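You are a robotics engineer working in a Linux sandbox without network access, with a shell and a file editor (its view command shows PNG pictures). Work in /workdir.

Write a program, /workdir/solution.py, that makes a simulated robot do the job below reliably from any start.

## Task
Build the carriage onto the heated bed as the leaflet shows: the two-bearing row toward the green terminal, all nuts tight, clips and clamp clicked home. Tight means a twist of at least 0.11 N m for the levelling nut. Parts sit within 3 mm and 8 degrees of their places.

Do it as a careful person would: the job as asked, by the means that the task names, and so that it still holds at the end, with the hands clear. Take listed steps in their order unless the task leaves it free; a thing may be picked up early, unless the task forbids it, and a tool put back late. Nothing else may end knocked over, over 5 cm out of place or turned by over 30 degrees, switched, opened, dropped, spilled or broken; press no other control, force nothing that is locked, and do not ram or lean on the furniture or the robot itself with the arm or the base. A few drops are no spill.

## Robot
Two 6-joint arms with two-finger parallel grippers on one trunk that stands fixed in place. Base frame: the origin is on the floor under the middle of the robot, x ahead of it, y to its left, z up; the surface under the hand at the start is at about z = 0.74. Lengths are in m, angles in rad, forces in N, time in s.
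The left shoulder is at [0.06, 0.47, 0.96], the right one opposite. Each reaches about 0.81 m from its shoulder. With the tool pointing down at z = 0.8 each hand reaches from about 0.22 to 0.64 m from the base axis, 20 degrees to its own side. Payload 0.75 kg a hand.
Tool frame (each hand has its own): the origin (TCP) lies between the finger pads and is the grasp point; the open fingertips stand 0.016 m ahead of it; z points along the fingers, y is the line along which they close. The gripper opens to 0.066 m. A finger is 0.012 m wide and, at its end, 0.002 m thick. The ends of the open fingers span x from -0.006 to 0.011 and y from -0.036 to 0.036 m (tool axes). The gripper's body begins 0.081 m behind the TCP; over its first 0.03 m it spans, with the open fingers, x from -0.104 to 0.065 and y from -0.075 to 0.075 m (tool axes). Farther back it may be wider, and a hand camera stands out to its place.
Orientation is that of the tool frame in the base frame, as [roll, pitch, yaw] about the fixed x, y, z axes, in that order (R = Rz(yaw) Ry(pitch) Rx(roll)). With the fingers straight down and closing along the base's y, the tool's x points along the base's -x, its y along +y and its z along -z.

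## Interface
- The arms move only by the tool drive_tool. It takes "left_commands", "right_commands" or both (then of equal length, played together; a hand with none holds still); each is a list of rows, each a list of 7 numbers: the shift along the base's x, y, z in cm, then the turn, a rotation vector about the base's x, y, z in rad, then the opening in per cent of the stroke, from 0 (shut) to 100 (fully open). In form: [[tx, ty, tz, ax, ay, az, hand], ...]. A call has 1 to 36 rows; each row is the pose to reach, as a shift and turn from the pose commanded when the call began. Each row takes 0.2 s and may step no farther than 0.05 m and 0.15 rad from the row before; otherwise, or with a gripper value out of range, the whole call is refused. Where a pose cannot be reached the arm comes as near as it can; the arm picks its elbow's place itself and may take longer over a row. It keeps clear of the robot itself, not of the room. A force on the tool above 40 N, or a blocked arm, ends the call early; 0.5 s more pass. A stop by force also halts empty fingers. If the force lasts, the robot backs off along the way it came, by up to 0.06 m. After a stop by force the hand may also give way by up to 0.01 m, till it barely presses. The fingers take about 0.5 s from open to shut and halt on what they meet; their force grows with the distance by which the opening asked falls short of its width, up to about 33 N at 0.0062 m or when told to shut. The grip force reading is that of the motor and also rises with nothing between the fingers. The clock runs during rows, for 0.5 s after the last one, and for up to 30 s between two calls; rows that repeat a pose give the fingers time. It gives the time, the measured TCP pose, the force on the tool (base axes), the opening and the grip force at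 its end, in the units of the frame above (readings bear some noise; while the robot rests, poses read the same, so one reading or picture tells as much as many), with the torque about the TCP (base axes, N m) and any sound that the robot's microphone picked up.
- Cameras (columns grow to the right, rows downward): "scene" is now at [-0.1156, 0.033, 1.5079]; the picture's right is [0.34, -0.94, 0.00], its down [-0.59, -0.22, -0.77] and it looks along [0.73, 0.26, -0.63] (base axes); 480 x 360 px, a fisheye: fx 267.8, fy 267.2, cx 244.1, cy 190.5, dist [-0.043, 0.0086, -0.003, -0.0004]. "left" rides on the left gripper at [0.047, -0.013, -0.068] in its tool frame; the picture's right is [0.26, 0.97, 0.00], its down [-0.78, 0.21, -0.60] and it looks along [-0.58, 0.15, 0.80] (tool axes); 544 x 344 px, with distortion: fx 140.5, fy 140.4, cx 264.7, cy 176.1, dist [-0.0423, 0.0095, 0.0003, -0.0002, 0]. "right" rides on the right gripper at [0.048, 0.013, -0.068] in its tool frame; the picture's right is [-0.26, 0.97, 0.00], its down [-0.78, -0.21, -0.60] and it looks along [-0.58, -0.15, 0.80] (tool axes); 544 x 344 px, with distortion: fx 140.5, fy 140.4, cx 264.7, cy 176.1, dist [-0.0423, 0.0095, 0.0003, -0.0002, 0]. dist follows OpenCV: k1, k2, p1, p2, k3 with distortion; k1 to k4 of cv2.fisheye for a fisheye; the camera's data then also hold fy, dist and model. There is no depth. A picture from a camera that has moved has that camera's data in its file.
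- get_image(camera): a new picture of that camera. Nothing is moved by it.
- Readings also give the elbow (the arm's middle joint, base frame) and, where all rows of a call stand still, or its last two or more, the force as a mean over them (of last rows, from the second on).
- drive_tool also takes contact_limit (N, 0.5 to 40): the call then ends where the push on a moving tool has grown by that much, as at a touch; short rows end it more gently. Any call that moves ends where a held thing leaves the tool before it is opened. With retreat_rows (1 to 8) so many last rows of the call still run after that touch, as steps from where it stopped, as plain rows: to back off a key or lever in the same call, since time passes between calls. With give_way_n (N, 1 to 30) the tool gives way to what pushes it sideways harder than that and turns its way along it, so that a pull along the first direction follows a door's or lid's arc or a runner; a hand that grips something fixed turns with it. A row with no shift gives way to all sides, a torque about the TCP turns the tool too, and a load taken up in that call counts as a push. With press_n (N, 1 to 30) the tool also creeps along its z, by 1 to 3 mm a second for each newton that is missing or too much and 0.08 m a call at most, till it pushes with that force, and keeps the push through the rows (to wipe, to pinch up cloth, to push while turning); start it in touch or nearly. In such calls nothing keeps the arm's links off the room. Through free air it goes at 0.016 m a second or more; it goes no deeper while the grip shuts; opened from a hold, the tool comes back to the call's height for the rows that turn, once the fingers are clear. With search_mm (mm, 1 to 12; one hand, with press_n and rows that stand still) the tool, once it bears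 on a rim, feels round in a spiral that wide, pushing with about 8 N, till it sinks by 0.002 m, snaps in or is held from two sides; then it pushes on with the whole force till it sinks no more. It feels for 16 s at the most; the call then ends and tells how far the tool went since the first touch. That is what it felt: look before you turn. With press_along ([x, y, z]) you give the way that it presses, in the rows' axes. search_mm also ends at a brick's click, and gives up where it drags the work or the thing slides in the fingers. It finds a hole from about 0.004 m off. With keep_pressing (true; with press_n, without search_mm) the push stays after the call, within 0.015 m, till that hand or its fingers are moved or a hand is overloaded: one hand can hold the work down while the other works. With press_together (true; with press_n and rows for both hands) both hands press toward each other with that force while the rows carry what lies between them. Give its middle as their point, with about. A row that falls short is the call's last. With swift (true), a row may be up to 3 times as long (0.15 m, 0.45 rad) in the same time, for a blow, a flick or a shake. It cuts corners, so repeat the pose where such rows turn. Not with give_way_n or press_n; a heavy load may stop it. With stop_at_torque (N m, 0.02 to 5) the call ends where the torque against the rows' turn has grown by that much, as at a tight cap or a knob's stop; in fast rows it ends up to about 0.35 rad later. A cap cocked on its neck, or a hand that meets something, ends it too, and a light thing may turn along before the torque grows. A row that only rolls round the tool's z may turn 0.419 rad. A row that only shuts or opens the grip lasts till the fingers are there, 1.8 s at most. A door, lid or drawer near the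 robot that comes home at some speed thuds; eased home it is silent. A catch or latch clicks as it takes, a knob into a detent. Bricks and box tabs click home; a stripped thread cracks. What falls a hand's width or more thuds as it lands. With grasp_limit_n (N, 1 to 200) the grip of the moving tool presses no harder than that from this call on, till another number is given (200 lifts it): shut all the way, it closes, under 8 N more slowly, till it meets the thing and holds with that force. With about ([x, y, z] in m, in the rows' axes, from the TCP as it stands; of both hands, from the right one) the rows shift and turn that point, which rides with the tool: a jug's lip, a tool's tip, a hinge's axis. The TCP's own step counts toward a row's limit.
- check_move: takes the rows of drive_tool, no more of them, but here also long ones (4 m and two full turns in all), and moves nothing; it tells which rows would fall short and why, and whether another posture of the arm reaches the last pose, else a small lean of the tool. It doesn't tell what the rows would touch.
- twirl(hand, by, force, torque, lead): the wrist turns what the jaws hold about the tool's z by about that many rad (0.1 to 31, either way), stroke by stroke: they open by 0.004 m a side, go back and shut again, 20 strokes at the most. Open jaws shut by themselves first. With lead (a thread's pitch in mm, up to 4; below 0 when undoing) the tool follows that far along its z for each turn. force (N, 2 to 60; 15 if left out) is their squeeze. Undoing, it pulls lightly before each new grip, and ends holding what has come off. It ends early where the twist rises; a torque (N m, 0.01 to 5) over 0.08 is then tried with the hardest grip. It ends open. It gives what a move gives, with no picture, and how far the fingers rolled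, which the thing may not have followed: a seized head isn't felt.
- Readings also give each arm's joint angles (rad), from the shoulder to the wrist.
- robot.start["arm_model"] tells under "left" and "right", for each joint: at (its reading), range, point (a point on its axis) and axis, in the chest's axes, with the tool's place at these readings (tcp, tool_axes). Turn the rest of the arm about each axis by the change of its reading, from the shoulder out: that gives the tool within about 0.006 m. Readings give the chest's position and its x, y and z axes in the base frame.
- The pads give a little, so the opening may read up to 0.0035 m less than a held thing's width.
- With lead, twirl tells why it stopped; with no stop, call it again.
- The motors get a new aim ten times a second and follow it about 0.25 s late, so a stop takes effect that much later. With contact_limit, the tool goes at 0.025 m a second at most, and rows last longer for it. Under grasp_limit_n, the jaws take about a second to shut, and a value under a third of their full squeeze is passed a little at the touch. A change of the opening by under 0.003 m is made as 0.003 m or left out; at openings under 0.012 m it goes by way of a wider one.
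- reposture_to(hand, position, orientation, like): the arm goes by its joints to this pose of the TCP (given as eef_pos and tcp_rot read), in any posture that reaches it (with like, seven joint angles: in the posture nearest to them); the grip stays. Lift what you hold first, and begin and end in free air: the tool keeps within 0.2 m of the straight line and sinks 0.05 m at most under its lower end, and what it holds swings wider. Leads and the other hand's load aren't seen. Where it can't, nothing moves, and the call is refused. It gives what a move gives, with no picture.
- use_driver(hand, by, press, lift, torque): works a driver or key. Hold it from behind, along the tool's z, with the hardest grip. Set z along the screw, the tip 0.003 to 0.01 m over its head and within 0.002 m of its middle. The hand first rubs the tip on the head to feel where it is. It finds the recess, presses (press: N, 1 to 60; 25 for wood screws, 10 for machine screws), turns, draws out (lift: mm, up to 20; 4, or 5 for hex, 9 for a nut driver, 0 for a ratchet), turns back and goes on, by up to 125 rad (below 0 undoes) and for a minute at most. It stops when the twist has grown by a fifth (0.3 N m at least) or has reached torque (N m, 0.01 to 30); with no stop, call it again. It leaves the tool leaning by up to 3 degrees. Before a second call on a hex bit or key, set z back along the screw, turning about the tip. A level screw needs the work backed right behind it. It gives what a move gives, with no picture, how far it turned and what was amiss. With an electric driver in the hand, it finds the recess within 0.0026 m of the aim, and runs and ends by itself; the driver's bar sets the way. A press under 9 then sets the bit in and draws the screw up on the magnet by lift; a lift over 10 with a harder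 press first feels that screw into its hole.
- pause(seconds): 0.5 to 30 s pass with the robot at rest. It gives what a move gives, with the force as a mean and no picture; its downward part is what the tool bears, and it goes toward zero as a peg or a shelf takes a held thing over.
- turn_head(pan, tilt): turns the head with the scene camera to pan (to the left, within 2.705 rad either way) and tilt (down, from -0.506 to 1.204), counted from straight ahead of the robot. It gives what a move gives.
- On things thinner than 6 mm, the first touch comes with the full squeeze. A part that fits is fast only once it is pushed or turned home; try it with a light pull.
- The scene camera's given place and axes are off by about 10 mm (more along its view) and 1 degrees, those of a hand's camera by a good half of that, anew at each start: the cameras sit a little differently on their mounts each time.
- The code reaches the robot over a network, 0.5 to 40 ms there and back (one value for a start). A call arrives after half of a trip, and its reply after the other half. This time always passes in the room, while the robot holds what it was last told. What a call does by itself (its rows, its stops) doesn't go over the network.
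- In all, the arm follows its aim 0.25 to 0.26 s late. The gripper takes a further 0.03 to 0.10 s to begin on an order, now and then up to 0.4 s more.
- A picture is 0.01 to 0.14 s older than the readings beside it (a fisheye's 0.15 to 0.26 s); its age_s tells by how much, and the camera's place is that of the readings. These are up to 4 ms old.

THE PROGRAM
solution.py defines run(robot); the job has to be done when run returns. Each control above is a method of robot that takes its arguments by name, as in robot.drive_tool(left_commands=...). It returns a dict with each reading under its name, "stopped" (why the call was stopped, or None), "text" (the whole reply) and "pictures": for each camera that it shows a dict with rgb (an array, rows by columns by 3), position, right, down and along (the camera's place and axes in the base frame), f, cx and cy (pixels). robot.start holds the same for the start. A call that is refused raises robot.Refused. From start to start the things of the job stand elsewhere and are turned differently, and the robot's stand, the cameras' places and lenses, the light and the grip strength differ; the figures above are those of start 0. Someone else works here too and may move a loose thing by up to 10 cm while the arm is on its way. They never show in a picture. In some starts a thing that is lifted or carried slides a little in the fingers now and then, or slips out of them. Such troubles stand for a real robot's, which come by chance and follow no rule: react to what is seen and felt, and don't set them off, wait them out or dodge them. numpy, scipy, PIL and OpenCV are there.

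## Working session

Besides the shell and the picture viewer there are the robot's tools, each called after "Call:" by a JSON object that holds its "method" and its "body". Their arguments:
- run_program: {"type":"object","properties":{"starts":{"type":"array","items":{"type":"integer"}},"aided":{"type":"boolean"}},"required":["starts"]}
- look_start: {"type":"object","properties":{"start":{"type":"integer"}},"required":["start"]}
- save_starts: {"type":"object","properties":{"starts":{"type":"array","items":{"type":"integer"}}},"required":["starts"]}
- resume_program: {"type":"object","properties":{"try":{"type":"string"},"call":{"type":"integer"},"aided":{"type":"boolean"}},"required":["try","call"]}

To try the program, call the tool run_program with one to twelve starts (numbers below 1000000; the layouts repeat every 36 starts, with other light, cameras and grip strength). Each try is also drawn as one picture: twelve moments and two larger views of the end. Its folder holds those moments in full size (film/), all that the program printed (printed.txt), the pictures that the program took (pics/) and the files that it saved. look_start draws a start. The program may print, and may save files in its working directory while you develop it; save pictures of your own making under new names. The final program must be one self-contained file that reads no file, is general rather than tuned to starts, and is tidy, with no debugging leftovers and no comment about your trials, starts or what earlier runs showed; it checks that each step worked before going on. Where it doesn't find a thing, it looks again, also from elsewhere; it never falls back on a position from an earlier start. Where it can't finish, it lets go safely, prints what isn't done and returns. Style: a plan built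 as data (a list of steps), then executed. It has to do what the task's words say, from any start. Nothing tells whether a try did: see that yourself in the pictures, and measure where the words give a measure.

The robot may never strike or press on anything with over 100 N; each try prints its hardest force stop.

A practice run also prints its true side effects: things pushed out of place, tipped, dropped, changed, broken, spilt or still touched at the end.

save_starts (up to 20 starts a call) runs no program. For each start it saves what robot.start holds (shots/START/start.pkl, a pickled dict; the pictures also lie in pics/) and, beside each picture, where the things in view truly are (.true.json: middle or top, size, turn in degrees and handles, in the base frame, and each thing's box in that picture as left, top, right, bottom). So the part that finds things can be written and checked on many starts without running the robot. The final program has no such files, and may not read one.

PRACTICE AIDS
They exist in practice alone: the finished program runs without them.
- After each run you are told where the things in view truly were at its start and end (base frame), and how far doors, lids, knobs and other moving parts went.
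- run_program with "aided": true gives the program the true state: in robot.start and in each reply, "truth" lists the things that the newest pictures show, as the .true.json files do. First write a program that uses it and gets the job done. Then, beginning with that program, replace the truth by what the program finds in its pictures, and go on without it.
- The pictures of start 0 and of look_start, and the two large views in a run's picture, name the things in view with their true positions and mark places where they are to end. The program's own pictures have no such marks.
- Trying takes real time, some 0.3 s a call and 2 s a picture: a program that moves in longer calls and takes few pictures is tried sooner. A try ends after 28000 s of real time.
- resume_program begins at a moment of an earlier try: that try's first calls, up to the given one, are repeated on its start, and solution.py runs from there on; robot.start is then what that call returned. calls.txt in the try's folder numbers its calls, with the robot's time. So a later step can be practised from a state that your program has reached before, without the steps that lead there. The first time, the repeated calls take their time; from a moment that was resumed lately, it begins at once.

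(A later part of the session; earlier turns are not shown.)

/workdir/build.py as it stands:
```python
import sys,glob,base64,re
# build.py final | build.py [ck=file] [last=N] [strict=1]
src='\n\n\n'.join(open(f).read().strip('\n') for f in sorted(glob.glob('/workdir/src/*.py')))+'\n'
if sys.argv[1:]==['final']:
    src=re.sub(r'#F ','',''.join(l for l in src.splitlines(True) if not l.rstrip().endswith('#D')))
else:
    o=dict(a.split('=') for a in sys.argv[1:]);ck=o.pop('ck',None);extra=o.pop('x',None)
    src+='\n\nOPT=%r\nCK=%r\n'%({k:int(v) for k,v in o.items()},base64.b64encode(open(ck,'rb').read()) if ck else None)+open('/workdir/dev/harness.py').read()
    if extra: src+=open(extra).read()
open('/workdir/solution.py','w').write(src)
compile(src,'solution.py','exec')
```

```bash
cd /workdir && sed -n 1,330p src/f_job.py
```

```text
# ---------------------------------------------------------------- the work

# For the left arm, mirrored for the right: x, y, z, the camera's heading, the lean and its heading.
VIEWS = [(0.36, 0.3, 0.87, 0.8, 0, 0), (0.38, 0.2, 0.86, 0, 0, 0), (0.40, 0.2, 0.86, 0, -0.4, 0),
         (0.40, 0.15, 0.86, 1.5, 0.4, 1.5), (0.40, 0.15, 0.86, 1.5, 0.5, -1.5), (0.38, 0.05, 0.86, 1.3, 0, 0),
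         (0.38, 0.05, 0.86, 0, 0, 0), (0.5, 0, 0.86, 0.6, 0.55, -0.8), (0.5, 0, 0.86, -0.8, 0.55, -0.8),
         (0.56, 0.05, 0.86, -2, 0.6, -0.7), (0.45, 0.2, 0.86, -3, 0, 0), (0.38, 0.2, 0.86, -1.5, 0, 0)]
FRINGE = [(0.1, -0.1, 0), (0.25, -0.1, 0), (0.37, -0.09, 0), (0.44, 0.04, 0), (0.1, 0.6, 0), (0.28, 0.6, 0)]
PLATE_FALLS = (0, 0.0078, 0.0258, -0.0142)                   # its rest, its seat, the screws' tips, the table
NUT_OPENING, NUT_STROKE = 0.056, 2.85
NUT_FREE_TURN = 34.3                                         # rad that a nut runs at least before it bears
NUT_SNUG, NUT_TIGHT = 0.19, 0.27                             # N m as read, the wrist's own friction included


class Search:
    """Chooses where to try a part next. One that comes down in vain sinks the deeper the nearer it is to its seat."""

    SPOTS = np.stack(np.meshgrid(*[np.arange(-20, 21) * 0.0003] * 2, [0]), -1)[:, :, 0]

    def __init__(self, spread):
        self.odds = (1 + (norm(self.SPOTS) / spread) ** 2 / 4) ** -3
        self.slips, self.misfits = [np.zeros(3)], []

    def aim(self):
        odds = self.odds.copy()
        if self.misfits:
            level = np.sum(self.misfits, 0) / (len(self.misfits) + 0.5)
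            odds *= np.prod((1 + ((self.misfits - level) / 0.0005) ** 2 / 5) ** -3, 0)
            odds /= (1 + (level / 0.0014) ** 2) ** 2
        return self.SPOTS.reshape(-1, 3)[np.argmax(blurred(odds / odds.max(), 2))] - np.mean(self.slips, 0)

    def missed(self, aimed, reached, over_rim):
        reached = reached * [1, 1, 0]
        distance = norm(self.SPOTS - reached)
        self.odds *= 1 - 0.9 * np.exp(-0.5 * (distance / 0.0008) ** 2)
        self.misfits.append(over_rim + 0.0029 - 0.7 * np.minimum(distance, 0.0045))
        self.slips.append(np.clip(reached - aimed, -0.003, 0.003))


class Job:
    def __init__(self, robot):
        self.robot, self.bench = robot, None
        self.arms = [Arm(robot, side) for side in ("right", "left")]

    # ------------------------------------------------------------ looking

    def park(self, arm):
        rest = tool_pose((0.25, 0.38 * arm.sign, 0.99), 0)
        if arm.adrift or norm(arm.pose.p - rest.p) > 0.03:
            arm.travel(rest)
            arm.anchor()

    def use(self, arm):
        for other in self.arms:
            if other is not arm or arm.adrift:
                self.park(other)
        return arm

    def look(self, arm):
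        return arm.look(self.bench.mat)

    def tour(self, arm, mat):
        """Pictures of the arm's half of the table."""
        low, high = mat.p[1] + 0.03, mat.p[1] + MAT_SIZE[1] - 0.03
        poses = [tool_pose((x, np.clip(arm.sign * y, low, high), z), arm.sign * yaw, lean, arm.sign * toward)
                 for x, y, z, yaw, lean, toward in VIEWS]
        for x, inset, yaw in ((0.3, 0.15, -0.2), (0.31, 0.03, 0), (0.18, 0.03, 0.3), (0.05, 0.03, 0)):
            point = mat @ [x, MAT_SIZE[1] / 2 + arm.sign * (MAT_SIZE[1] / 2 - inset), 0.125]
            leaning = (tool_pose(point, arm.sign * yaw, lean, arm.outward(point)) for lean in (0, 0.2, 0.4, 0.6))
            poses += [pose for pose in leaning if arm.slack(pose) > 0.2][:1]
        self.use(arm).opening, shots = STROKE, []
        for pose in poses:
            arm.travel(pose, rest=1)
            shots.append(arm.look(mat))
        self.park(arm)
        return shots

    def view(self, point, sides):
        """Pictures of a point from nearby, from that many sides."""
        relief, views, shots = Relief(self.bench, self.bench.solids()), [], []
        for arm, yaw, lean in product(self.arms, np.arange(12) * np.pi / 6, (0, 0.3, 0.6, 0.8)):
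            pose = tool_pose(point, yaw, lean, arm.outward(point)) @ Pose((0.04, 0, -0.09 / np.cos(lean)))
            views.append((arm.strain(pose) + relief.crowding(pose, fingers(STROKE)) + 0.5 * lean, yaw, arm, pose))
        views = sorted((view for view in views if view[0] < 2), key=lambda view: view[0])
        while views and len(shots) < sides:
            _, yaw, arm, pose = views[0]
            self.use(arm).opening = STROKE
            arm.travel(pose, rest=1)
            shots.append(self.look(arm))
            views = [view for view in views if abs(wrap(view[1] - yaw)) > 1]
        return shots

    def spot_mat(self):
        for pan, tilt in ((0, 0.9), (0.3, 0.8), (-0.3, 0.8)):
            self.robot.turn_head(pan=pan, tilt=tilt)
            mat = find_mat(Shot(self.robot.get_image(camera="scene")["pictures"]["scene"]))
            if mat:
                return mat
        raise Trouble("the mat is not in sight")

    def survey(self):
        """Free the hands, look over the table and take stock; the first time, gauge the arms on the mat's lines."""
        self.clear_hands()
        mat = self.bench.mat if self.bench else self.spot_mat()
        shots = {arm.side: self.tour(arm, mat) for arm in self.arms}
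        if not self.bench:
            mat, share = calibrate([arm.rig for arm in self.arms], shots, mat)
            say("mat", mat.p, mat.yaw, share)  #D
            if share < 0.6:
                raise Trouble("the arms could not be gauged on the mat")
            self.bench = Bench(mat)
            self.robot.keep("survey", shots)  #D
        shots = sum(shots.values(), [])
        self.find_boards(shots)
        self.find_mounted(shots)
        self.find_loose(shots)

    def find_board(self, board, shots, last, tops=(0,)):
        """A board's pose: where it was last, or else wherever it shows, at one of these heights over its usual one."""
        fits = [board.fit(shots, last, leeway(0.005, 0, 0, 0.05))] if last else []
        for top in board.top + np.array(tops):
            if any(share > 0.55 for _, share in fits):
                break
            guess = board.locate(Map.mosaic(shots, top)[0], self.bench.on_mat(GRID, 0.02))
            fits += [board.fit(shots, flat(*guess.p[:2], guess.yaw, top), leeway(0.01, 0, 0, 0.1))] if guess else []
        pose, share = max(fits, key=lambda fit: fit[1], default=(None, 0))
        if pose and share < 0.55 and len(tops) > 1:
            pose, share = board.fit(shots, pose, leeway(0.01, 0.01, 0.2, 0.1))
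        say("board", board.name, [round(f, 2) for _, f in fits], round(share, 2), pose and mm(pose.p), pose and self.robot.off(board, pose.p))  #D
        if share < 0.3:
            raise Trouble(f"the {board.name} is not in sight")
        return pose

    def find_boards(self, shots):
        bench = self.bench
        bench.rack = self.find_board(RACK, shots, bench.rack)
        if bench.mounted(PLATE):
            covered = [shot.covered(bench.covers()) for shot in shots]
            seated = bench.plate.pose.p[2] - PLATE.top
            return bench.shift_base(PLATE, self.find_board(PLATE, covered, bench.plate.pose, [seated]))
        plate = self.find_board(PLATE, shots, bench.plate and bench.plate.pose, PLATE_FALLS if bench.rest else [0])
        covers = [plate @ points for points in PLATE_SLABS] + (bench.covers() if bench.bed else [])
        bed = self.find_board(BED, [shot.covered(covers) for shot in shots], bench.bed)
        bench.plate, bench.rest, bench.bed = Part(PLATE, plate), bench.rest or plate, bench.bed or bed
        bench.shift_base(BED, bed)
        off = bench.seat(PLATE, 0).inv() @ plate
        if norm(off.p) < 0.004 and abs(off.yaw) < 0.05:
            bench.plate.seat = 0

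    def find_mounted(self, shots):
        """See which seats are taken, as far as they are not built over."""
        bench, known = self.bench, {(part.kind, part.seat): part for part in self.bench.mounted()}
        built_over = {SPACER: range(4) if bench.plate.seat == 0 else (),
                      BEARING: [part.seat for part in bench.mounted(CLIP)]}
        bench.parts = [bench.plate]
        for kind in KINDS if bench.plate.seat == 0 else [SPACER]:
            for seat in range(kind.count):
                part, pose = known.get((kind, seat)), bench.seat(kind, seat)
                near = clearest(shots, pose.p, 0.7 * kind.radius, 4)
                if near and seat not in built_over.get(kind, ()):
                    found, fit = kind.fit(near, pose, leeway(0.003, 0.002, 0, 0))
                    if part or fit > 0.6: say("stock seat", kind.name, seat, round(fit, 2), mm(found.p - pose.p))  #D
                    there = fit > 0.72 and norm((found.p - pose.p)[:2]) < 0.005 and found.p[2] < pose.p[2] + 0.004
                    part = (part or Part(kind, pose, seat)) if there else None
                bench.parts += [part] if part else []

    def find_loose(self, shots):
        """Find the parts that are not mounted: on the mat as they usually lie, then farther afield and any way up."""
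        bench, floor = self.bench, np.maximum(heights_of(self.bench.slabs()), TABLE)
        for pose in (bench.rack @ seat for seat in RACK_SEATS):
            fit = BEARING.fit(clearest(shots, pose.p, 0.015, 4), pose, leeway(0.002, 0, 0, 0))[1]
            say("stock rack", round(fit, 2))  #D
            bench.parts += [Part(BEARING, pose)] if fit > 0.6 and bench.missing(BEARING) else []
        x, y, _ = np.moveaxis(bench.mat.inv() @ GRID, 2, 0)
        for thorough in (False, True):
            shots = shots + [shot for spot in FRINGE * thorough for shot in self.view(bench.mat @ spot, 1)]
            mosaic, seen = Map.mosaic(shots, floor + 0.01)
            bare = blurred(is_wood(mosaic), 10) > 0.3
            region = (x > -0.04) & ((x < 0.39) | (x < 0.55) & bare) & (bench.clutter == 0)
            region &= np.abs(y - MAT_SIZE[1] / 2) < MAT_SIZE[1] / 2 + (0.2 if thorough else 0.045)
            plain = (blurred(is_table(mosaic) & seen, 12) > 0.65) & (room_around(bench.slabs()) > 0.004)
            for kind in filter(bench.missing, KINDS):
                where = region & bench.unclaimed() & (plain | (kind is not BEARING))
                rests = kind.rests if thorough or bench.handled else kind.rests[:1]
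                found = find_parts(kind, shots, mosaic, floor, where, rests)
                say("stock", kind.name, bench.missing(kind), [(round(f, 2), *mm(p.p)[:2], self.robot.off(kind, p.p)) for p, f in found if f > 0.6])  #D
                self.claim(kind, found, floor, 0.4 if thorough else 0.75)
            if not any(map(bench.missing, KINDS)):
                return bench.note_clutter(mosaic, seen)

    def claim(self, kind, found, floor, poorest):
        """Take the best finds for the missing parts; look closer at those that are in any doubt."""
        bench, enough = self.bench, {CLIP: 0.7, BEARING: 0.75, CLAMP: 0.8}.get(kind, 0.85)

        def doubt(pose):
            return 0.1 * ~bench.on_mat(pose.p, -0.02) + 0.1 * sum(norm(pose.p - p) < 0.006 for p in bench.vacated)

        for pose, fit in sorted(found, key=lambda find: doubt(find[0]) - find[1]):
            if not bench.missing(kind) or fit < poorest or bench.overlaps(pose @ kind.points):
                continue
            if doubt(pose) or fit < (0.96 if kind is NUT else 0.9):
                spot = np.r_[pose.p[:2], at(floor, pose.p)]
                pose, fit = recognise(kind, self.view(spot, 2), spot, kind.rests)
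                say("stock close", kind.name, round(fit, 2), mm(pose.p), self.robot.off(kind, pose.p))  #D
            if fit >= enough and not bench.overlaps(pose @ kind.points):
                bench.parts.append(Part(kind, pose))

    def inspect(self, part):
        """Tell the clamp's socket from its slot by close looks at both."""
        relief, shots = Relief(self.bench, self.bench.solids()), []
        along = np.arctan2(part.pose.R[1, 2], part.pose.R[0, 2])
        for yaw in (along, along + np.pi):
            poses = [tool_pose(part.pose.p + 0.03 * UP, yaw + aside, lean) @ Pose(-TIP)
                     for aside in (0, 0.5, -0.5) for lean in (0.7, 0.5, 0.25, 0, -0.3, -0.6)]
            views = [(arm.strain(pose) + relief.crowding(pose, fingers(0.05)) + 0.05 * (i % 6) + 0.2 * (i > 5),
                      arm, pose) for arm in self.arms for i, pose in enumerate(poses)]
            cost, arm, pose = min(views, key=lambda view: view[0])
            if cost < np.inf:
                self.use(arm).opening = 0.05
                arm.travel(pose, rest=1)
                shots.append(self.look(arm))
        ways = [part.pose, part.pose @ Pose(R=rot_y(np.pi))]
        fits = [[CLAMP.fit([shot], pose, sliding(CLAMP, pose))[1] for shot in shots] for pose in ways]
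        say("inspect", np.round(fits, 4).tolist(), [self.robot.askew(CLAMP, pose) for pose in ways])  #D
        if np.max(fits, initial=0) < 0.8:
            raise Trouble("the clamp is no longer where it was")
        part.pose, part.inspected = ways[np.argmin(np.log(1.001 - np.array(fits)).sum(1))], True

    def check_hold(self, arm):
        """See where the part sits in the fingers; a bearing is hidden by them, so its length has to tell."""
        kind, tool = arm.load.kind, arm.pose
        if arm.width < (0.04 if kind is BEARING else 0.002):
            raise Trouble(f"the {kind.name} is no longer in the fingers")
        if kind is BEARING:
            return
        motions = np.array([np.r_[0.003 * np.cross(tool.R[:, 1], UP), 0, 0, 0], np.r_[0.002 * tool.R[:, 1], 0, 0, 0],
                            np.r_[0.0012 * UP, 0, 0, 0]])
        motions = leeway(0.002, 0.001, 0.02, 0.02) if kind is PLATE else motions
        pose, fit = kind.fit([self.look(arm)], tool @ arm.hold, motions)
        say(f"  [{self.robot.n}] hold", kind.name, round(fit, 2), mm(pose.p - (tool @ arm.hold).p), "w", arm.width, self.robot.off(kind, pose.p))  #D
        if fit < (0.3 if kind is PLATE else 0.4):
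            raise Trouble(f"the {kind.name} is not in the fingers as it should be")
        arm.hold = tool.inv() @ pose

    def check_base(self, arm):
        """See where the mounted plate or else the bed is, rolling the hand round until enough of its edges show."""
        bench, shots, start = self.bench, [], arm.joints
        board, last = bench.top_board()
        for roll in (0, 1.2, 2.4):
            if roll:
                arm.follow([start - np.sign(start[5]) * roll * ROLL], rest=1)
            load = [arm.pose @ arm.hold @ arm.load.kind.points] if arm.load else []
            shots.append(self.look(arm).covered(bench.covers() + load))
            pose, share = board.fit(shots, last, leeway(0.004, 0, 0, 0.03))
            shown = board.shown(shots, last)
            if share > 0.45 and shown.min() >= 8 and shown.sum() >= 22:
                break
        if roll:
            arm.follow([start])
        say(f"  [{self.robot.n}] base", board.name, roll, board.shown(shots, last), round(share, 2), mm(pose.p - last.p), np.degrees(wrap(pose.yaw - last.yaw)).round(2), self.robot.off(board, pose.p))  #D
        if share < 0.3:
            raise Trouble(f"the {board.name} is no longer where it was")
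        bench.shift_base(board, pose)

    # ------------------------------------------------------------ taking and setting down

    def take(self, part, move):
        self.grasp(part, move)
        move.arm.move(move.arm.pose.raised(0.02), above(move.arm.pose), step=0.015)

    def grasp(self, part, move):
        if move.arm is None:
            raise Trouble(f"no way was found to take a {part.kind.name}")
        arm, kind, hold = self.use(move.arm), part.kind, move.pick.inv() @ part.pose
        say(f"[{self.robot.n}] take", kind.name, arm.side, mm(part.pose.p), round(move.cost, 2), "leans", lean_of(move.pick), lean_of(move.place))  #D
        arm.opening, arm.trying = move.grasp.opening, [move.pick]
        arm.travel(move.pick.raised(0.06))
        arm.rehearse(move.pick.raised(0.045))
        shot = self.look(arm)
        if kind is PLATE:
            pose, fit = PLATE.fit([shot], part.pose, leeway(0.004, 0, 0, 0.03))
        else:
            alike = [other.body for other in self.bench.loose()
                     if other is not part and other.kind in (NUT, SPACER, CLIP)]
            pose, fit = kind.fit([shot.without(alike)], part.pose, sliding(kind, part.pose))
        say(f"  [{self.robot.n}] hover", round(fit, 2), mm(pose.p - part.pose.p), self.robot.off(kind, pose.p))  #D
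        if fit < (0.3 if kind is PLATE else 0.5 if kind is BEARING else 0.8):
            self.bench.vacated.append(part.pose.p)
            raise Trouble(f"a {kind.name} is no longer where it was")
        if kind is BEARING and norm(self.bench.rack.p - part.pose.p) < 0.05:
            rack, fit = RACK.fit([shot], self.bench.rack, leeway(0.003, 0, 0, 0.03))
            pose = rack @ self.bench.rack.inv() @ part.pose if fit > 0.4 else part.pose
            say("    rack", round(fit, 2), mm(pose.p - part.pose.p), self.robot.off(kind, pose.p))  #D
        part.pose, goal, self.bench.handled = pose, pose @ hold.inv(), True
        if not arm.come_down(goal, 0.024, 0.002):
            raise Trouble(f"the fingers did not get down beside a {kind.name}")
        if kind is PLATE:
            arm.lower(goal.raised(-0.005))
            show(arm, goal, "touch")  #D
        if abs(arm.grip(0, FITTINGS[kind].force) - move.grasp.width) > 0.004:
            show(arm, goal, "bad grip")  #D
            raise Trouble(f"the grip on a {kind.name} failed")
        x, _, z = arm.pose.inv() @ pose.p
        arm.load, arm.hold, arm.trying = part, Pose((x, hold.p[1], z), hold.R), []

    def let_go(self, arm):
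        arm.grip(min(STROKE, arm.width + NARROW))
        arm.load, arm.trying = None, []
        arm.follow(arm.route(arm.pose, arm.pose.raised(0.012), 0.006)
                   + arm.route(arm.pose.raised(0.012), arm.pose.raised(0.045), 0.02), rest=1)

    def set_down(self, arm, pose):
        part, goal = arm.load, pose @ arm.hold.inv()
        arm.trying = [goal]
        arm.travel(goal.raised(0.03))
        arm.rehearse(goal.raised(0.012))
        arm.dip(goal, 0.008)
        show(arm, goal, "set down")  #D
        part.pose, part.moves = pose.shifted((arm.pose.p - goal.p) * [1, 1, 0]), part.moves + 1
        self.let_go(arm)

    def shift(self, part, move):
        """Take a part and set it down elsewhere."""
        before = part.pose
        self.take(part, move)
        self.set_down(move.arm, move.place @ move.pick.inv() @ before)

    # ------------------------------------------------------------ the bed

    def draw_bed(self):
```

```bash
cd /workdir && sed -n 331,620p src/f_job.py; cat dev/t_sv.py dev/ed.py
```

```text
        """Clear a way and draw the bed to where its nuts can be turned from above."""
        bench = self.bench
        for _ in range(3):
            if screw_reach(bench.bed).max() < UPRIGHT_REACH + (0.012 if bench.mounted() else 0.003):
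                return
            haul, planned = plan_haul(self.arms, bench), bench.bed
            say("haul", mm(haul.path[-1].p), np.degrees(haul.path[-1].yaw).round(), [lean_of(g[0]) for g in haul.tools])  #D
            for part in in_the_way(bench, haul.path):
                picks = ways_to_take(self.arms, bench, part)
                self.shift(part, plan_set_down(self.arms, bench, part, picks, keep_free=reserved(haul.path)))
            self.lead_bed(haul, planned)
        raise Trouble("the bed did not come within reach")

    def lead_bed(self, haul, planned):
        starts = []
        for arm, grasp, tools in zip(self.arms, haul.grasps, haul.tools):
            arm.opening = grasp.width + 0.016
            arm.travel(above(tools[0]).shifted([0, 0.09 * arm.sign, 0.02]))
        for arm, tools in zip(self.arms, haul.tools):
            arm.move(above(tools[0]), rest=1)
            self.check_base(arm)
            starts.append(self.bench.bed @ planned.inv() @ tools[0])
            arm.rehearse(starts[-1].raised(0.03))
            if not arm.come_down(starts[-1], 0.018, 0.003):
                raise Trouble("the fingers did not get down beside a screw of the bed")
        for arm, grasp in zip(self.arms, haul.grasps):
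            if not -0.0028 < arm.grip(0, 15) - grasp.width < 0.004:
                raise Trouble("the grip on a screw of the bed failed")
        paths = {arm: [arm.joints_for(a.toward(b, share)) + arm.bias
                       for a, b in zip([start] + tools[1:], tools[1:]) for share in (0.5, 1)]
                 for arm, start, tools in zip(self.arms, starts, haul.tools)}
        for _ in range(2):
            aims = {arm: arm.aims(paths[arm]) for arm in self.arms}
            count = max(map(len, aims.values()))
            drive(self.robot, {arm: rows + rows[-1:] * (count - len(rows)) for arm, rows in aims.items()})
            for arm, tools in zip(self.arms, haul.tools): show(arm, tools[-1], "hauled")  #D
            paths = {arm: [paths[arm][-1] + arm.joints_for(tools[-1]) - arm.joints]
                     for arm, tools in zip(self.arms, haul.tools)}
        for arm in self.arms:
            arm.relax()
            arm.grip(arm.width + 0.012)
        self.bench.shift_base(BED, haul.path[-1])
        shots = []
        for arm in self.arms:
            arm.move(above(arm.pose), rest=1)
            shots.append(self.look(arm))
        board, pose = self.bench.top_board()
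        self.bench.shift_base(board, self.find_board(board, shots, pose, [pose.p[2] - board.top]))
        for arm in self.arms:
            arm.move(arm.pose.shifted([0, 0.09 * arm.sign, 0.02]))

    # ------------------------------------------------------------ mounting

    def mount(self, kind, count):
        """Go on until that many parts of a kind are mounted."""
        bench = self.bench
        for _ in range(8):
            for part in bench.mounted(kind):
                if FITTINGS[kind].clicks and not part.tight:
                    self.press_again(part)
            if len(bench.mounted(kind)) >= count:
                return
            for part in bench.loose(kind) if kind is CLAMP else []:
                if not part.inspected:
                    self.inspect(part)
            part, move, seat = plan_mounting(self.arms, bench, kind)
            if seat is None:
                self.shift(part, move)
                continue
            way_round = bench.seat(kind, seat).inv() @ move.place @ move.pick.inv() @ part.pose
            if kind is PLATE:
                self.use(move.arm).travel(above(move.place), rest=1)
                self.check_base(move.arm)
            self.take(part, move)
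            self.insert(move.arm, seat, way_round)
        raise Trouble(f"no {kind.name} came to lie so that it could be mounted")

    def insert(self, arm, seat, way_round):
        bench, part = self.bench, arm.load
        kind, fitting = part.kind, FITTINGS[part.kind]

        def tool(height):
            return (bench.seat(kind, seat) @ way_round).raised(height) @ arm.hold.inv()

        def height():
            return (arm.pose @ arm.hold).p[2] - bench.seat(kind, seat).p[2]

        def sinks(offset):
            """Go down step by step for as long as the part follows."""
            arm.dip(tool(fitting.rim - 0.006).shifted(offset), 0.010)
            reached = arm.pose.p - tool(0).p
            say(f"  [{self.robot.n}] tap", mm(offset)[:2], "h", mm(height()), "xy", mm(reached)[:2], "F", (arm.force[2] - unloaded).round(1), self.robot.gap(kind, seat))  #D
            if norm((reached - offset)[:2]) > 0.008:
                raise Trouble(f"the hand is held off the seat of a {kind.name}")
            search.missed(offset, reached, height() - fitting.rim)
            slip = np.clip(np.median(perches or [0]) - fitting.rim, 0, 0.003)
            if height() > fitting.rim - 0.003 + fitting.clicks * min(0.0015, 0.0002 * tap):
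                perches.append(height())
                return False
            for level in fitting.levels:
                arm.lower(tool(level).shifted(offset))
                say(f"  [{self.robot.n}] low h", mm(height()), "F", (arm.force[2] - unloaded).round(1), self.robot.gap(kind, seat))  #D
                if height() > level + 0.0045 + slip:
                    return False
            return not fitting.clicks or self.press_home(arm, unloaded)

        arm.trying = [tool(0)]
        for tap in range(24):
            if tap % 8 == 0:
                arm.travel(above(tool(fitting.rim + 0.03)), rest=1, step=0.02 if kind is PLATE else 0.03)
                if kind is not PLATE:
                    self.check_base(arm)
                self.check_hold(arm)
                arm.rehearse(tool(fitting.rim + 0.008), 2)
                search, perches, unloaded = Search(0.0011 + 0.0001 * tap), [], arm.force[2]
            if sinks(search.aim()):
                break
            if height() < fitting.rim - 0.003:
                arm.move(tool(fitting.rim + 0.008), step=0.006)
        else:
            raise Trouble(f"a {kind.name} did not go onto its seat")
        part.pose, part.seat, part.tight = bench.seat(kind, seat), seat, fitting.clicks
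        self.let_go(arm)
        part.tight = fitting.clicks and arm.clicked
        self.check_seated(part, self.look(arm))

    def press_home(self, arm, unloaded):
        """Press harder step by step until the part clicks; gives whether it did."""
        arm.sounds = ""
        for _ in range(10):
            if arm.sounds or arm.force[2] - unloaded > 28 or norm(arm.force) > 33:
                break
            arm.press(4)
            say(f"  [{self.robot.n}] press F", (arm.force[2] - unloaded).round(1), mm(arm.pose.p), arm.sounds)  #D
        arm.relax()
        return arm.clicked

    def press_again(self, part):
        """Make sure of a part that sits on its seat but was not heard to click."""
        ways = ways_to_mount(self.arms, self.bench, part.kind, part.pose)
        move = cheapest(part.kind, ways, ways)
        self.grasp(part, move)
        self.press_home(move.arm, move.arm.force[2])
        part.tight = True
        self.let_go(move.arm)

    def check_seated(self, part, shot):
        kind = part.kind
        motions = leeway(0.003, 0.001, 0, 0.02) if kind is PLATE else leeway(0.004, 0, 0, 0)
        pose, fit = kind.fit([shot], part.pose, motions)
        say(f"  [{self.robot.n}] seated", kind.name, round(fit, 2), mm(pose.p - part.pose.p), self.robot.gap(kind, part.seat))  #D
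        if fit < (0.3 if kind is PLATE else 0.65) or norm(pose.p - part.pose.p) > 0.004:
            part.seat = None if kind is PLATE else part.seat
            raise Trouble(f"a {kind.name} does not sit on its seat")
        if kind is PLATE:
            part.pose = pose

    # ------------------------------------------------------------ tightening

    def tighten(self, seat):
        """Turn a nut down stroke by stroke, until the twist at the wrist shows that it is tight."""
        bench = self.bench
        nut = next(part for part in bench.mounted(NUT) if part.seat == seat)
        if nut.tight:
            return
        arm = self.use(min(self.arms, key=lambda arm: norm((nut.pose.p - SHOULDER[arm.side])[:2])))

        def tool():
            point = bench.seat(NUT, seat).p + 0.011 * UP
            for lean in (0, 0.025, 0.05, 0.075):
                pose = tool_pose(point, arm.outward(point), lean)
                if arm.slack(pose.raised(0.05)) > 0.06:
                    return arm.rig.tool(arm.joints_for(pose) * (1 - ROLL) - NUT_STROKE * ROLL)
            raise Trouble("a nut is out of reach")

        arm.opening = NUT_OPENING
        arm.travel(tool().raised(0.045), rest=1)
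        self.check_base(arm)
        bench.reseat()
        arm.rehearse(tool().raised(0.026))
        for _ in range(12):
            pose, fit = NUT.fit([self.look(arm)], nut.pose, sliding(NUT, nut.pose))
            if fit < 0.7:
                raise Trouble("a nut is no longer where it was")
            bench.shift_base(BED, bench.bed.shifted(pose.p - nut.pose.p))
            if norm(arm.pose.p - tool().p) > 0.004:
                if not arm.come_down(tool(), 0.018, 0.0022):
                    raise Trouble("the fingers did not get down beside a nut")
                arm.relax(0.3)
            show(arm, tool(), f"stroke {_} fit {fit:.2f}")  #D
            if abs(arm.grip(0) - 0.038) > 0.003:
                raise Trouble("the grip on a nut failed")
            self.turn_nut(arm, nut)
            bench.reseat()
            if nut.tight:
                return self.let_go(arm)
            arm.grip(NUT_OPENING)
            arm.roll(-NUT_STROKE)
        raise Trouble("a nut did not come tight")

    def turn_nut(self, arm, nut):
        """One stroke: in one go while the nut surely runs free, else in steps that end once it is tight."""
        twists = nut.twists
        while arm.aim[5] < NUT_STROKE - 0.01 and not nut.tight:
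            step = 0.15 if max(twists[-3:]) > NUT_SNUG else 0.4 if nut.stiff else max(0.4, NUT_FREE_TURN - nut.turned)
            angle = min(NUT_STROKE, arm.aim[5] + step)
            nut.turned, nut.stiff = nut.turned + angle - arm.aim[5], True
            arm.roll(angle, **({"stop_at_torque": 0.25} if step > 1 else {}))
            nut.stiff = step < 1 or arm.twist > NUT_SNUG
            say(f"  [{self.robot.n}] turned {nut.turned:.1f} twist {arm.twist:.2f}", arm.width, self.robot.gap(NUT, nut.seat), self.robot.near("bed", np.zeros(3))["yaw"] if self.robot.truth else "")  #D
            if arm.width < 0.034:
                raise Trouble("a nut slipped from the fingers")
            twists.append(arm.twist)
            nut.tight = sum(twist > NUT_TIGHT for twist in twists[-4:]) > 1 or min(twists[-7:]) > NUT_SNUG

    # ------------------------------------------------------------ finishing, and starting afresh after trouble

    def finish(self):
        """Look the carriage over and take the hands away."""
        self.find_mounted(self.view(self.bench.plate.pose.p, 4))
        self.clear_hands()
        for kind in filter(self.bench.missing, KINDS):
            raise Trouble(f"a {kind.name} is missing from the carriage")

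    def clear_hands(self):
        """Let go of what is mounted, put back what is not, and take the arms away."""
        for arm in self.arms:
            arm.failed, arm.trying = arm.failed + arm.trying, []
            if arm.load and (arm.width < 0.002 or arm.load.seat is not None):
                arm.load = None
            if arm.opening == 0:
                arm.relax()
            if arm.opening == 0 and not arm.load:
                self.let_go(arm)
            if arm.pose.p[2] < TRAVEL - 0.01:
                arm.move(above(arm.pose), step=0.015)
        for arm in self.arms:
            arm.adrift = True
            self.park(arm)
        for arm in self.arms:
            if arm.load:
                self.set_down(arm, arm.load.pose)
                self.park(arm)


PLAN = [("look over the table", Job.survey),
        ("draw the bed within reach", Job.draw_bed),
        *[(f"put on spacer {n}", Job.mount, SPACER, n) for n in (1, 2, 3, 4)],
        ("put on the plate", Job.mount, PLATE, 1),
        *[(f"put on nut {n}", Job.mount, NUT, n) for n in (1, 2, 3, 4)],
        *[(f"tighten nut {seat + 1}", Job.tighten, seat) for seat in (0, 2, 1, 3)],
        *[(f"lay in bearing {n}", Job.mount, BEARING, n) for n in (1, 2, 3)],
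        *[(f"click home clip {n}", Job.mount, CLIP, n) for n in (1, 2, 3)],
        ("click home the belt clamp", Job.mount, CLAMP, 1),
        ("check the carriage", Job.finish)]
ATTEMPTS = 5


def run(robot):
    """Work through the plan. After any trouble it is taken from the top: steps whose work still holds pass at once."""
    robot = Rec(robot)  #D
    job, failures, number = robot.restored() or Job(robot), Counter(), robot.first  #D
    #F job, failures, number = Job(robot), Counter(), 0
    while number < len(PLAN) and max(failures.values(), default=0) < ATTEMPTS:
        title, action, *details = PLAN[number]
        robot.checkpoint(job, number, title)  #D
        if number >= robot.last: return robot.save()  #D
        try:
            action(job, *details)
            number += 1
        except Exception as trouble:
            print(f"{title}: {trouble}")
            if not isinstance(trouble, Trouble): say(traceback.format_exc())  #D
            say(f"TROUBLE [{robot.n}] {title}: {trouble}")  #D
            if robot.strict: return robot.save()  #D
            failures[number] += 1
            number = 0
    if number == len(PLAN):
        print("The carriage is built.")
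        return robot.save()  #D
        #F return
    try:
        job.clear_hands()
    except Exception as trouble:
        print(f"The hands could not be taken away: {trouble}")
    print("Not done:", "; ".join(step[0] for step in PLAN[max(failures):]))
    robot.save()  #D
"""offline: survey's stock on recorded tours.  args: run[:ck:lo:hi]"""
import sys;sys.path.insert(0,'/workdir/dev')
from h import *
import time
for a in sys.argv[1:]:
    run,*r=a.split(':');t0=time.time()
    job=job_of(run,int(r[0]) if r else 1);L=[]
    G['say']=lambda *x:L.append(' '.join(map(str,x)))
    if r: S=list(looks(run,job,int(r[1]),int(r[2])).values())
    else: S=sum(survey(run).values(),[]);job.bench=Bench(job.bench.mat)
    n=[0];Job.view=lambda s,p,k:(n.__setitem__(0,n[0]+1),S if k>1 else [])[1]
    job.find_boards(S);job.find_mounted(S);job.find_loose(S);b=job.bench
    print(a,'views',n[0],'missing',[k.name for k in KINDS if b.missing(k)],'mounted',len(b.mounted()),'clutter',int((b.clutter>0).sum()),f'{time.time()-t0:.0f}s',flush=True)
    if os.environ.get('V') or n[0]: print('\n'.join(l[:170] for l in L if os.environ.get('V') or l.startswith('stock') and 'seat' not in l))
import glob
def sub(old,new,count=1):
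    hits=[f for f in sorted(glob.glob('/workdir/src/*.py')) if old in open(f).read()]
    assert len(hits)==1,(len(hits),old)
    s=open(hits[0]).read();assert s.count(old)==count,(s.count(old),old)
    open(hits[0],'w').write(s.replace(old,new))
def between(a,b,new):
    hits=[f for f in sorted(glob.glob('/workdir/src/*.py')) if a in open(f).read()]
    assert len(hits)==1,(len(hits),a)
    s=open(hits[0]).read();assert s.count(a)==1,a;i=s.index(a);k=s.index(b,i+1)
    open(hits[0],'w').write(s[:i]+new+s[k:])
```

```bash
cd /workdir && cp -r src src_bak5 && python3 build.py && V=1 python3 dev/t_sv.py 050_start73:16:897:971; grep -n "TROUBLE\|stock" runs/050_start73/say.txt | cut -c1-220 | tail -70; cat dev/h.py
```

```text
050_start73:16:897:971 views 1 missing [] mounted 10 clutter 8100 23s
board rack [0.89] 0.89 [371.7 -87.7 744.5] 
board plate [0.71] 0.71 [368.7 121.8 765. ] 
stock seat nut 0 0.97 [-0.   0.  -3.9]
stock seat nut 1 0.98 [-0.2 -0.  -4.5]
stock seat nut 2 0.99 [-0.2 -0.  -4.8]
stock seat nut 3 0.99 [ 0.1 -0.3 -5. ]
stock seat bearing 0 0.76 [-0.2  0.  -1.4]
stock rack -0.39
stock rack -1.4
stock rack 0.91
stock clip 3 [(0.98, 424.0, -26.2, ''), (0.98, 308.8, 292.4, ''), (0.94, 648.6, -123.7, ''), (0.64, 670.6, -132.7, ''), (0.61, 647.5, -105.3, '')]
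stock close clip 0.98 [308.8 292.4 747. ] 
stock clamp 1 [(0.98, 359.5, -20.7, ''), (0.98, 359.7, -20.6, '')]
stock bearing 1 [(0.99, 344.9, -116.3, ''), (0.99, 342.3, -62.6, ''), (0.99, 308.7, -94.4, ''), (0.98, 500.0, -87.6, ''), (0.98, 542.4, 310.6, ''), (0.98, 384.1, -59.2, '
308:stock rack 0.94
309:stock rack 0.89
310:stock rack 0.92
311:stock clip 3 [(0.98, 423.9, -26.3, 'T[227 -93   0]t90'), (0.98, 309.2, 292.3, 'T[-1  4  0]t90'), (0.94, 648.5, -123.7, 'T[3 5 0]t90'), (0.69, 671.0, -127.4, 'T[-20   8   0]t90'), (0.63, 313.7, 316.2, 'T[ -6 -20   0]t
312:stock close clip 0.98 [308.9 292.2 747. ] T[-1  4  0]t90
313:stock clamp 1 [(0.97, 359.7, -20.6, 'T[-1  5  0]t90')]
318:TROUBLE [764] lay in bearing 1: the fingers did not get down beside a bearing
321:stock seat nut 0 0.97 [ 0.2  0.  -4. ]
322:stock seat nut 1 0.98 [-0.1 -0.  -4.4]
323:stock seat nut 2 0.98 [ 0.1 -0.3 -5.1]
324:stock seat nut 3 0.99 [ 0.3 -0.3 -5.1]
325:stock rack 0.93
326:stock rack 0.9
327:stock rack 0.9
328:stock clip 3 [(0.98, 309.0, 292.3, 'T[-1  4  0]t90'), (0.98, 424.0, -26.2, 'T[227 -93   0]t90'), (0.95, 648.9, -123.6, 'T[2 5 0]t90'), (0.7, 671.2, -129.6, 'T[-20  11   0]t90'), (0.7, 647.7, -103.1, 'T[  3 -16  -8]t9
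329:stock close clip 0.98 [308.9 292.1 747. ] T[-1  4  0]t90
330:stock clamp 1 [(0.98, 359.7, -20.6, 'T[-1  5  0]t90')]
353:TROUBLE [890] lay in bearing 2: stopped in row 6 (left hand): the held thing left the tool; the commanded pose is now the measured one
357:stock seat nut 0 0.98 [-0.1 -0.1 -4.9]
358:stock seat nut 1 0.98 [-0.2 -0.1 -4.5]
359:stock seat nut 2 0.99 [-0.2  0.  -4.8]
360:stock seat nut 3 0.99 [ 0.1 -0.3 -5. ]
361:stock seat bearing 0 0.76 [-0.2 -0.  -1.3]
362:stock rack -0.39
363:stock rack -1.4
364:stock rack 0.91
365:stock clip 3 [(0.98, 424.0, -26.2, 'T[227 -93   0]t90'), (0.98, 309.2, 292.3, 'T[-1  4  0]t90'), (0.94, 648.6, -123.7, 'T[2 5 0]t90'), (0.64, 670.6, -132.7, 'T[-20  14   0]t90'), (0.64, 314.3, 316.1, 'T[ -6 -20   0]t
366:stock close clip 0.98 [308.8 292.2 747. ] T[-1  4  0]t90
367:stock clamp 1 [(0.98, 359.5, -20.7, 'T[0 5 0]t90'), (0.98, 359.7, -20.6, 'T[-1  5  0]t90')]
368:stock bearing 1 [(0.99, 344.9, -116.3, 'T[67 35  4]t90'), (0.99, 342.3, -62.6, 'T[ 70 -18   4]t90'), (0.99, 308.7, -94.4, 'T[103  13   4]t90'), (0.98, 500.0, -87.6, 'T[-1  6 -1]t90'), (0.98, 542.4, 310.6, 'T[-142 -15
376:TROUBLE [978] lay in bearing 2: the grip on a bearing failed
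379:stock seat nut 0 0.98 [-0.  -0.2 -4.4]
380:stock seat nut 1 0.98 [ 0.1  0.2 -4.4]
381:stock seat nut 2 0.99 [-0.  -0.  -4.9]
382:stock seat nut 3 0.99 [ 0.2 -0.4 -4.8]
383:stock seat bearing 0 0.75 [-0.1  0.1 -1.4]
384:stock rack -0.38
385:stock rack -1.57
386:stock rack 0.9
387:stock clip 3 [(0.98, 423.9, -26.1, 'T[227 -93   0]t90'), (0.98, 309.0, 292.2, 'T[-1  4  0]t90'), (0.94, 648.6, -123.5, 'T[2 4 0]t90'), (0.73, 671.7, -123.7, 'T[-21   5   0]t90'), (0.65, 314.0, 316.4, 'T[ -6 -20   0]t
388:stock close clip 0.98 [309.  292.1 747. ] T[-1  4  0]t90
389:stock clamp 1 [(0.98, 359.5, -20.7, 'T[-1  5  0]t90'), (0.97, 359.9, -20.4, 'T[-1  4  0]t90')]
390:stock bearing 1 [(0.99, 345.1, -116.4, 'T[67 35  4]t90'), (0.99, 341.1, -63.0, 'T[ 71 -18   4]t90'), (0.99, 308.7, -93.6, 'T[103  13   4]t90'), (0.99, 500.1, -87.5, 'T[-1  5 -1]t90'), (0.98, 541.9, 309.4, 'T[-142 -15
396:TROUBLE [1061] lay in bearing 2: the grip on a bearing failed
399:stock seat nut 0 0.97 [ 0.2 -0.1 -4. ]
400:stock seat nut 1 0.98 [-0.1  0.  -4.5]
401:stock seat nut 2 0.99 [-0.2  0.1 -4.8]
402:stock seat nut 3 0.99 [ 0.1 -0.4 -5. ]
403:stock seat bearing 0 0.74 [-0.   0.1 -1.2]
404:stock rack -0.42
405:stock rack -1.45
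406:stock rack 0.92
407:stock clip 3 [(0.98, 423.8, -26.2, 'T[227 -93   0]t90'), (0.98, 309.1, 292.2, 'T[-1  4  0]t90'), (0.94, 649.2, -124.1, 'T[2 5 0]t90'), (0.7, 671.6, -127.7, 'T[-21   9   0]t90'), (0.66, 314.0, 316.3, 'T[ -6 -20   0]t9
408:stock close clip 0.98 [308.9 292.4 747. ] T[-1  4  0]t90
409:stock clamp 1 [(0.98, 359.8, -20.5, 'T[-1  5  0]t90')]
410:stock bearing 1 [(0.99, 347.6, -116.4, 'T[64 35  4]t90'), (0.99, 341.4, -63.1, 'T[ 71 -18   4]t90'), (0.99, 308.7, -93.0, 'T[103  12   4]t90'), (0.99, 499.8, -87.4, 'T[-1  5 -1]t90'), (0.98, 387.3, -114.2, 'T[25 33  
418:TROUBLE [1146] lay in bearing 2: the grip on a bearing failed
421:stock seat nut 0 0.97 [ 0.2  0.1 -4. ]
422:stock seat nut 1 0.98 [ 0.   0.2 -4.2]
423:stock seat nut 2 0.99 [-0.3 -0.1 -4.5]
424:stock seat nut 3 0.99 [ 0.2 -0.4 -4.9]
425:stock seat bearing 0 0.75 [ 0.2  0.  -0.7]
426:stock rack -0.5
427:stock rack -1.65
428:stock rack 0.92
429:stock clip 3 [(0.98, 423.8, -26.2, 'T[227 -93   0]t90'), (0.98, 309.2, 292.3, 'T[-1  4  0]t90'), (0.94, 648.7, -123.7, 'T[2 5 0]t90'), (0.69, 671.4, -128.5, 'T[-20   9   0]t90'), (0.67, 647.3, -103.8, 'T[  4 -15  -8]
430:stock close clip 0.98 [309.  292.3 747. ] T[-1  4  0]t90
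431:stock clamp 1 [(0.98, 359.6, -20.8, 'T[-1  5  0]t90'), (0.98, 359.8, -20.6, 'T[-1  5  0]t90')]
432:stock bearing 1 [(0.99, 339.3, -59.9, 'T[ 73 -20   4]t90'), (0.99, 343.0, -113.9, 'T[69 34  4]t90'), (0.99, 308.3, -89.6, 'T[104  10   4]t90'), (0.98, 499.9, -87.3, 'T[-1  5 -1]t90'), (0.98, 387.4, -112.1, 'T[25 32  
440:TROUBLE [1231] lay in bearing 2: the grip on a bearing failed
"""load sources + harness for offline work"""
import sys,os;sys.path.insert(0,'/workdir/dev')
import m
G=m.__dict__;G['OPT']={};G['CK']=None;exec(open('/workdir/dev/harness.py').read(),G)
G['say']=print
globals().update({k:v for k,v in G.items() if not k.startswith('__')})
sys.path.insert(0,'/workdir');import tl,json
def load(f,robot=None):
    o=thaw(open(f,'rb').read(),robot)
    return o
def survey(run):
    S=load(f'/workdir/runs/{run}/survey.pkl')
    for s in S:
        for sh in S[s]: sh.rgb=sh.rgb.astype(np.float32)
    return S
class Dummy(Rec):
    def __init__(s,truth=()): s.truth=list(truth);s.n=0
def looks(run,job,lo=0,hi=1e9):
    out={}
    with open(f'/workdir/runs/{run}/looks.pkl','rb') as f:
        while 1:
            try: n,side,q,w,pic,truth=pickle.load(f)
            except EOFError: break
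            if not lo<=n<=hi: continue
            arm=[a for a in job.arms if a.side==side][0]
            sh=Shot(pic,arm.rig.camera(q),q);sh.tool=arm.rig.tool(q);sh.side=side;sh.truth=truth;sh.width=w
            for sg in(-1,1): sh.hide(sh.tool@finger(w,sg))
            sh.balance(job.bench.mat);out[n]=sh
    return out
def job_of(run,k): return load(f'/workdir/runs/{run}/ck{k}.pkl',Dummy())[2]
_job_of=job_of
def job_of(run,k):
    j=_job_of(run,k)
    for a in j.arms: a.__dict__.setdefault('failed',[]);a.__dict__.setdefault('trying',[])
    if j.bench: j.bench.__dict__.setdefault('clutter',np.zeros(Map.X.shape,np.float32));j.bench.__dict__.setdefault('handled',k>1);j.bench.__dict__.setdefault('vacated',[])
    return j
```

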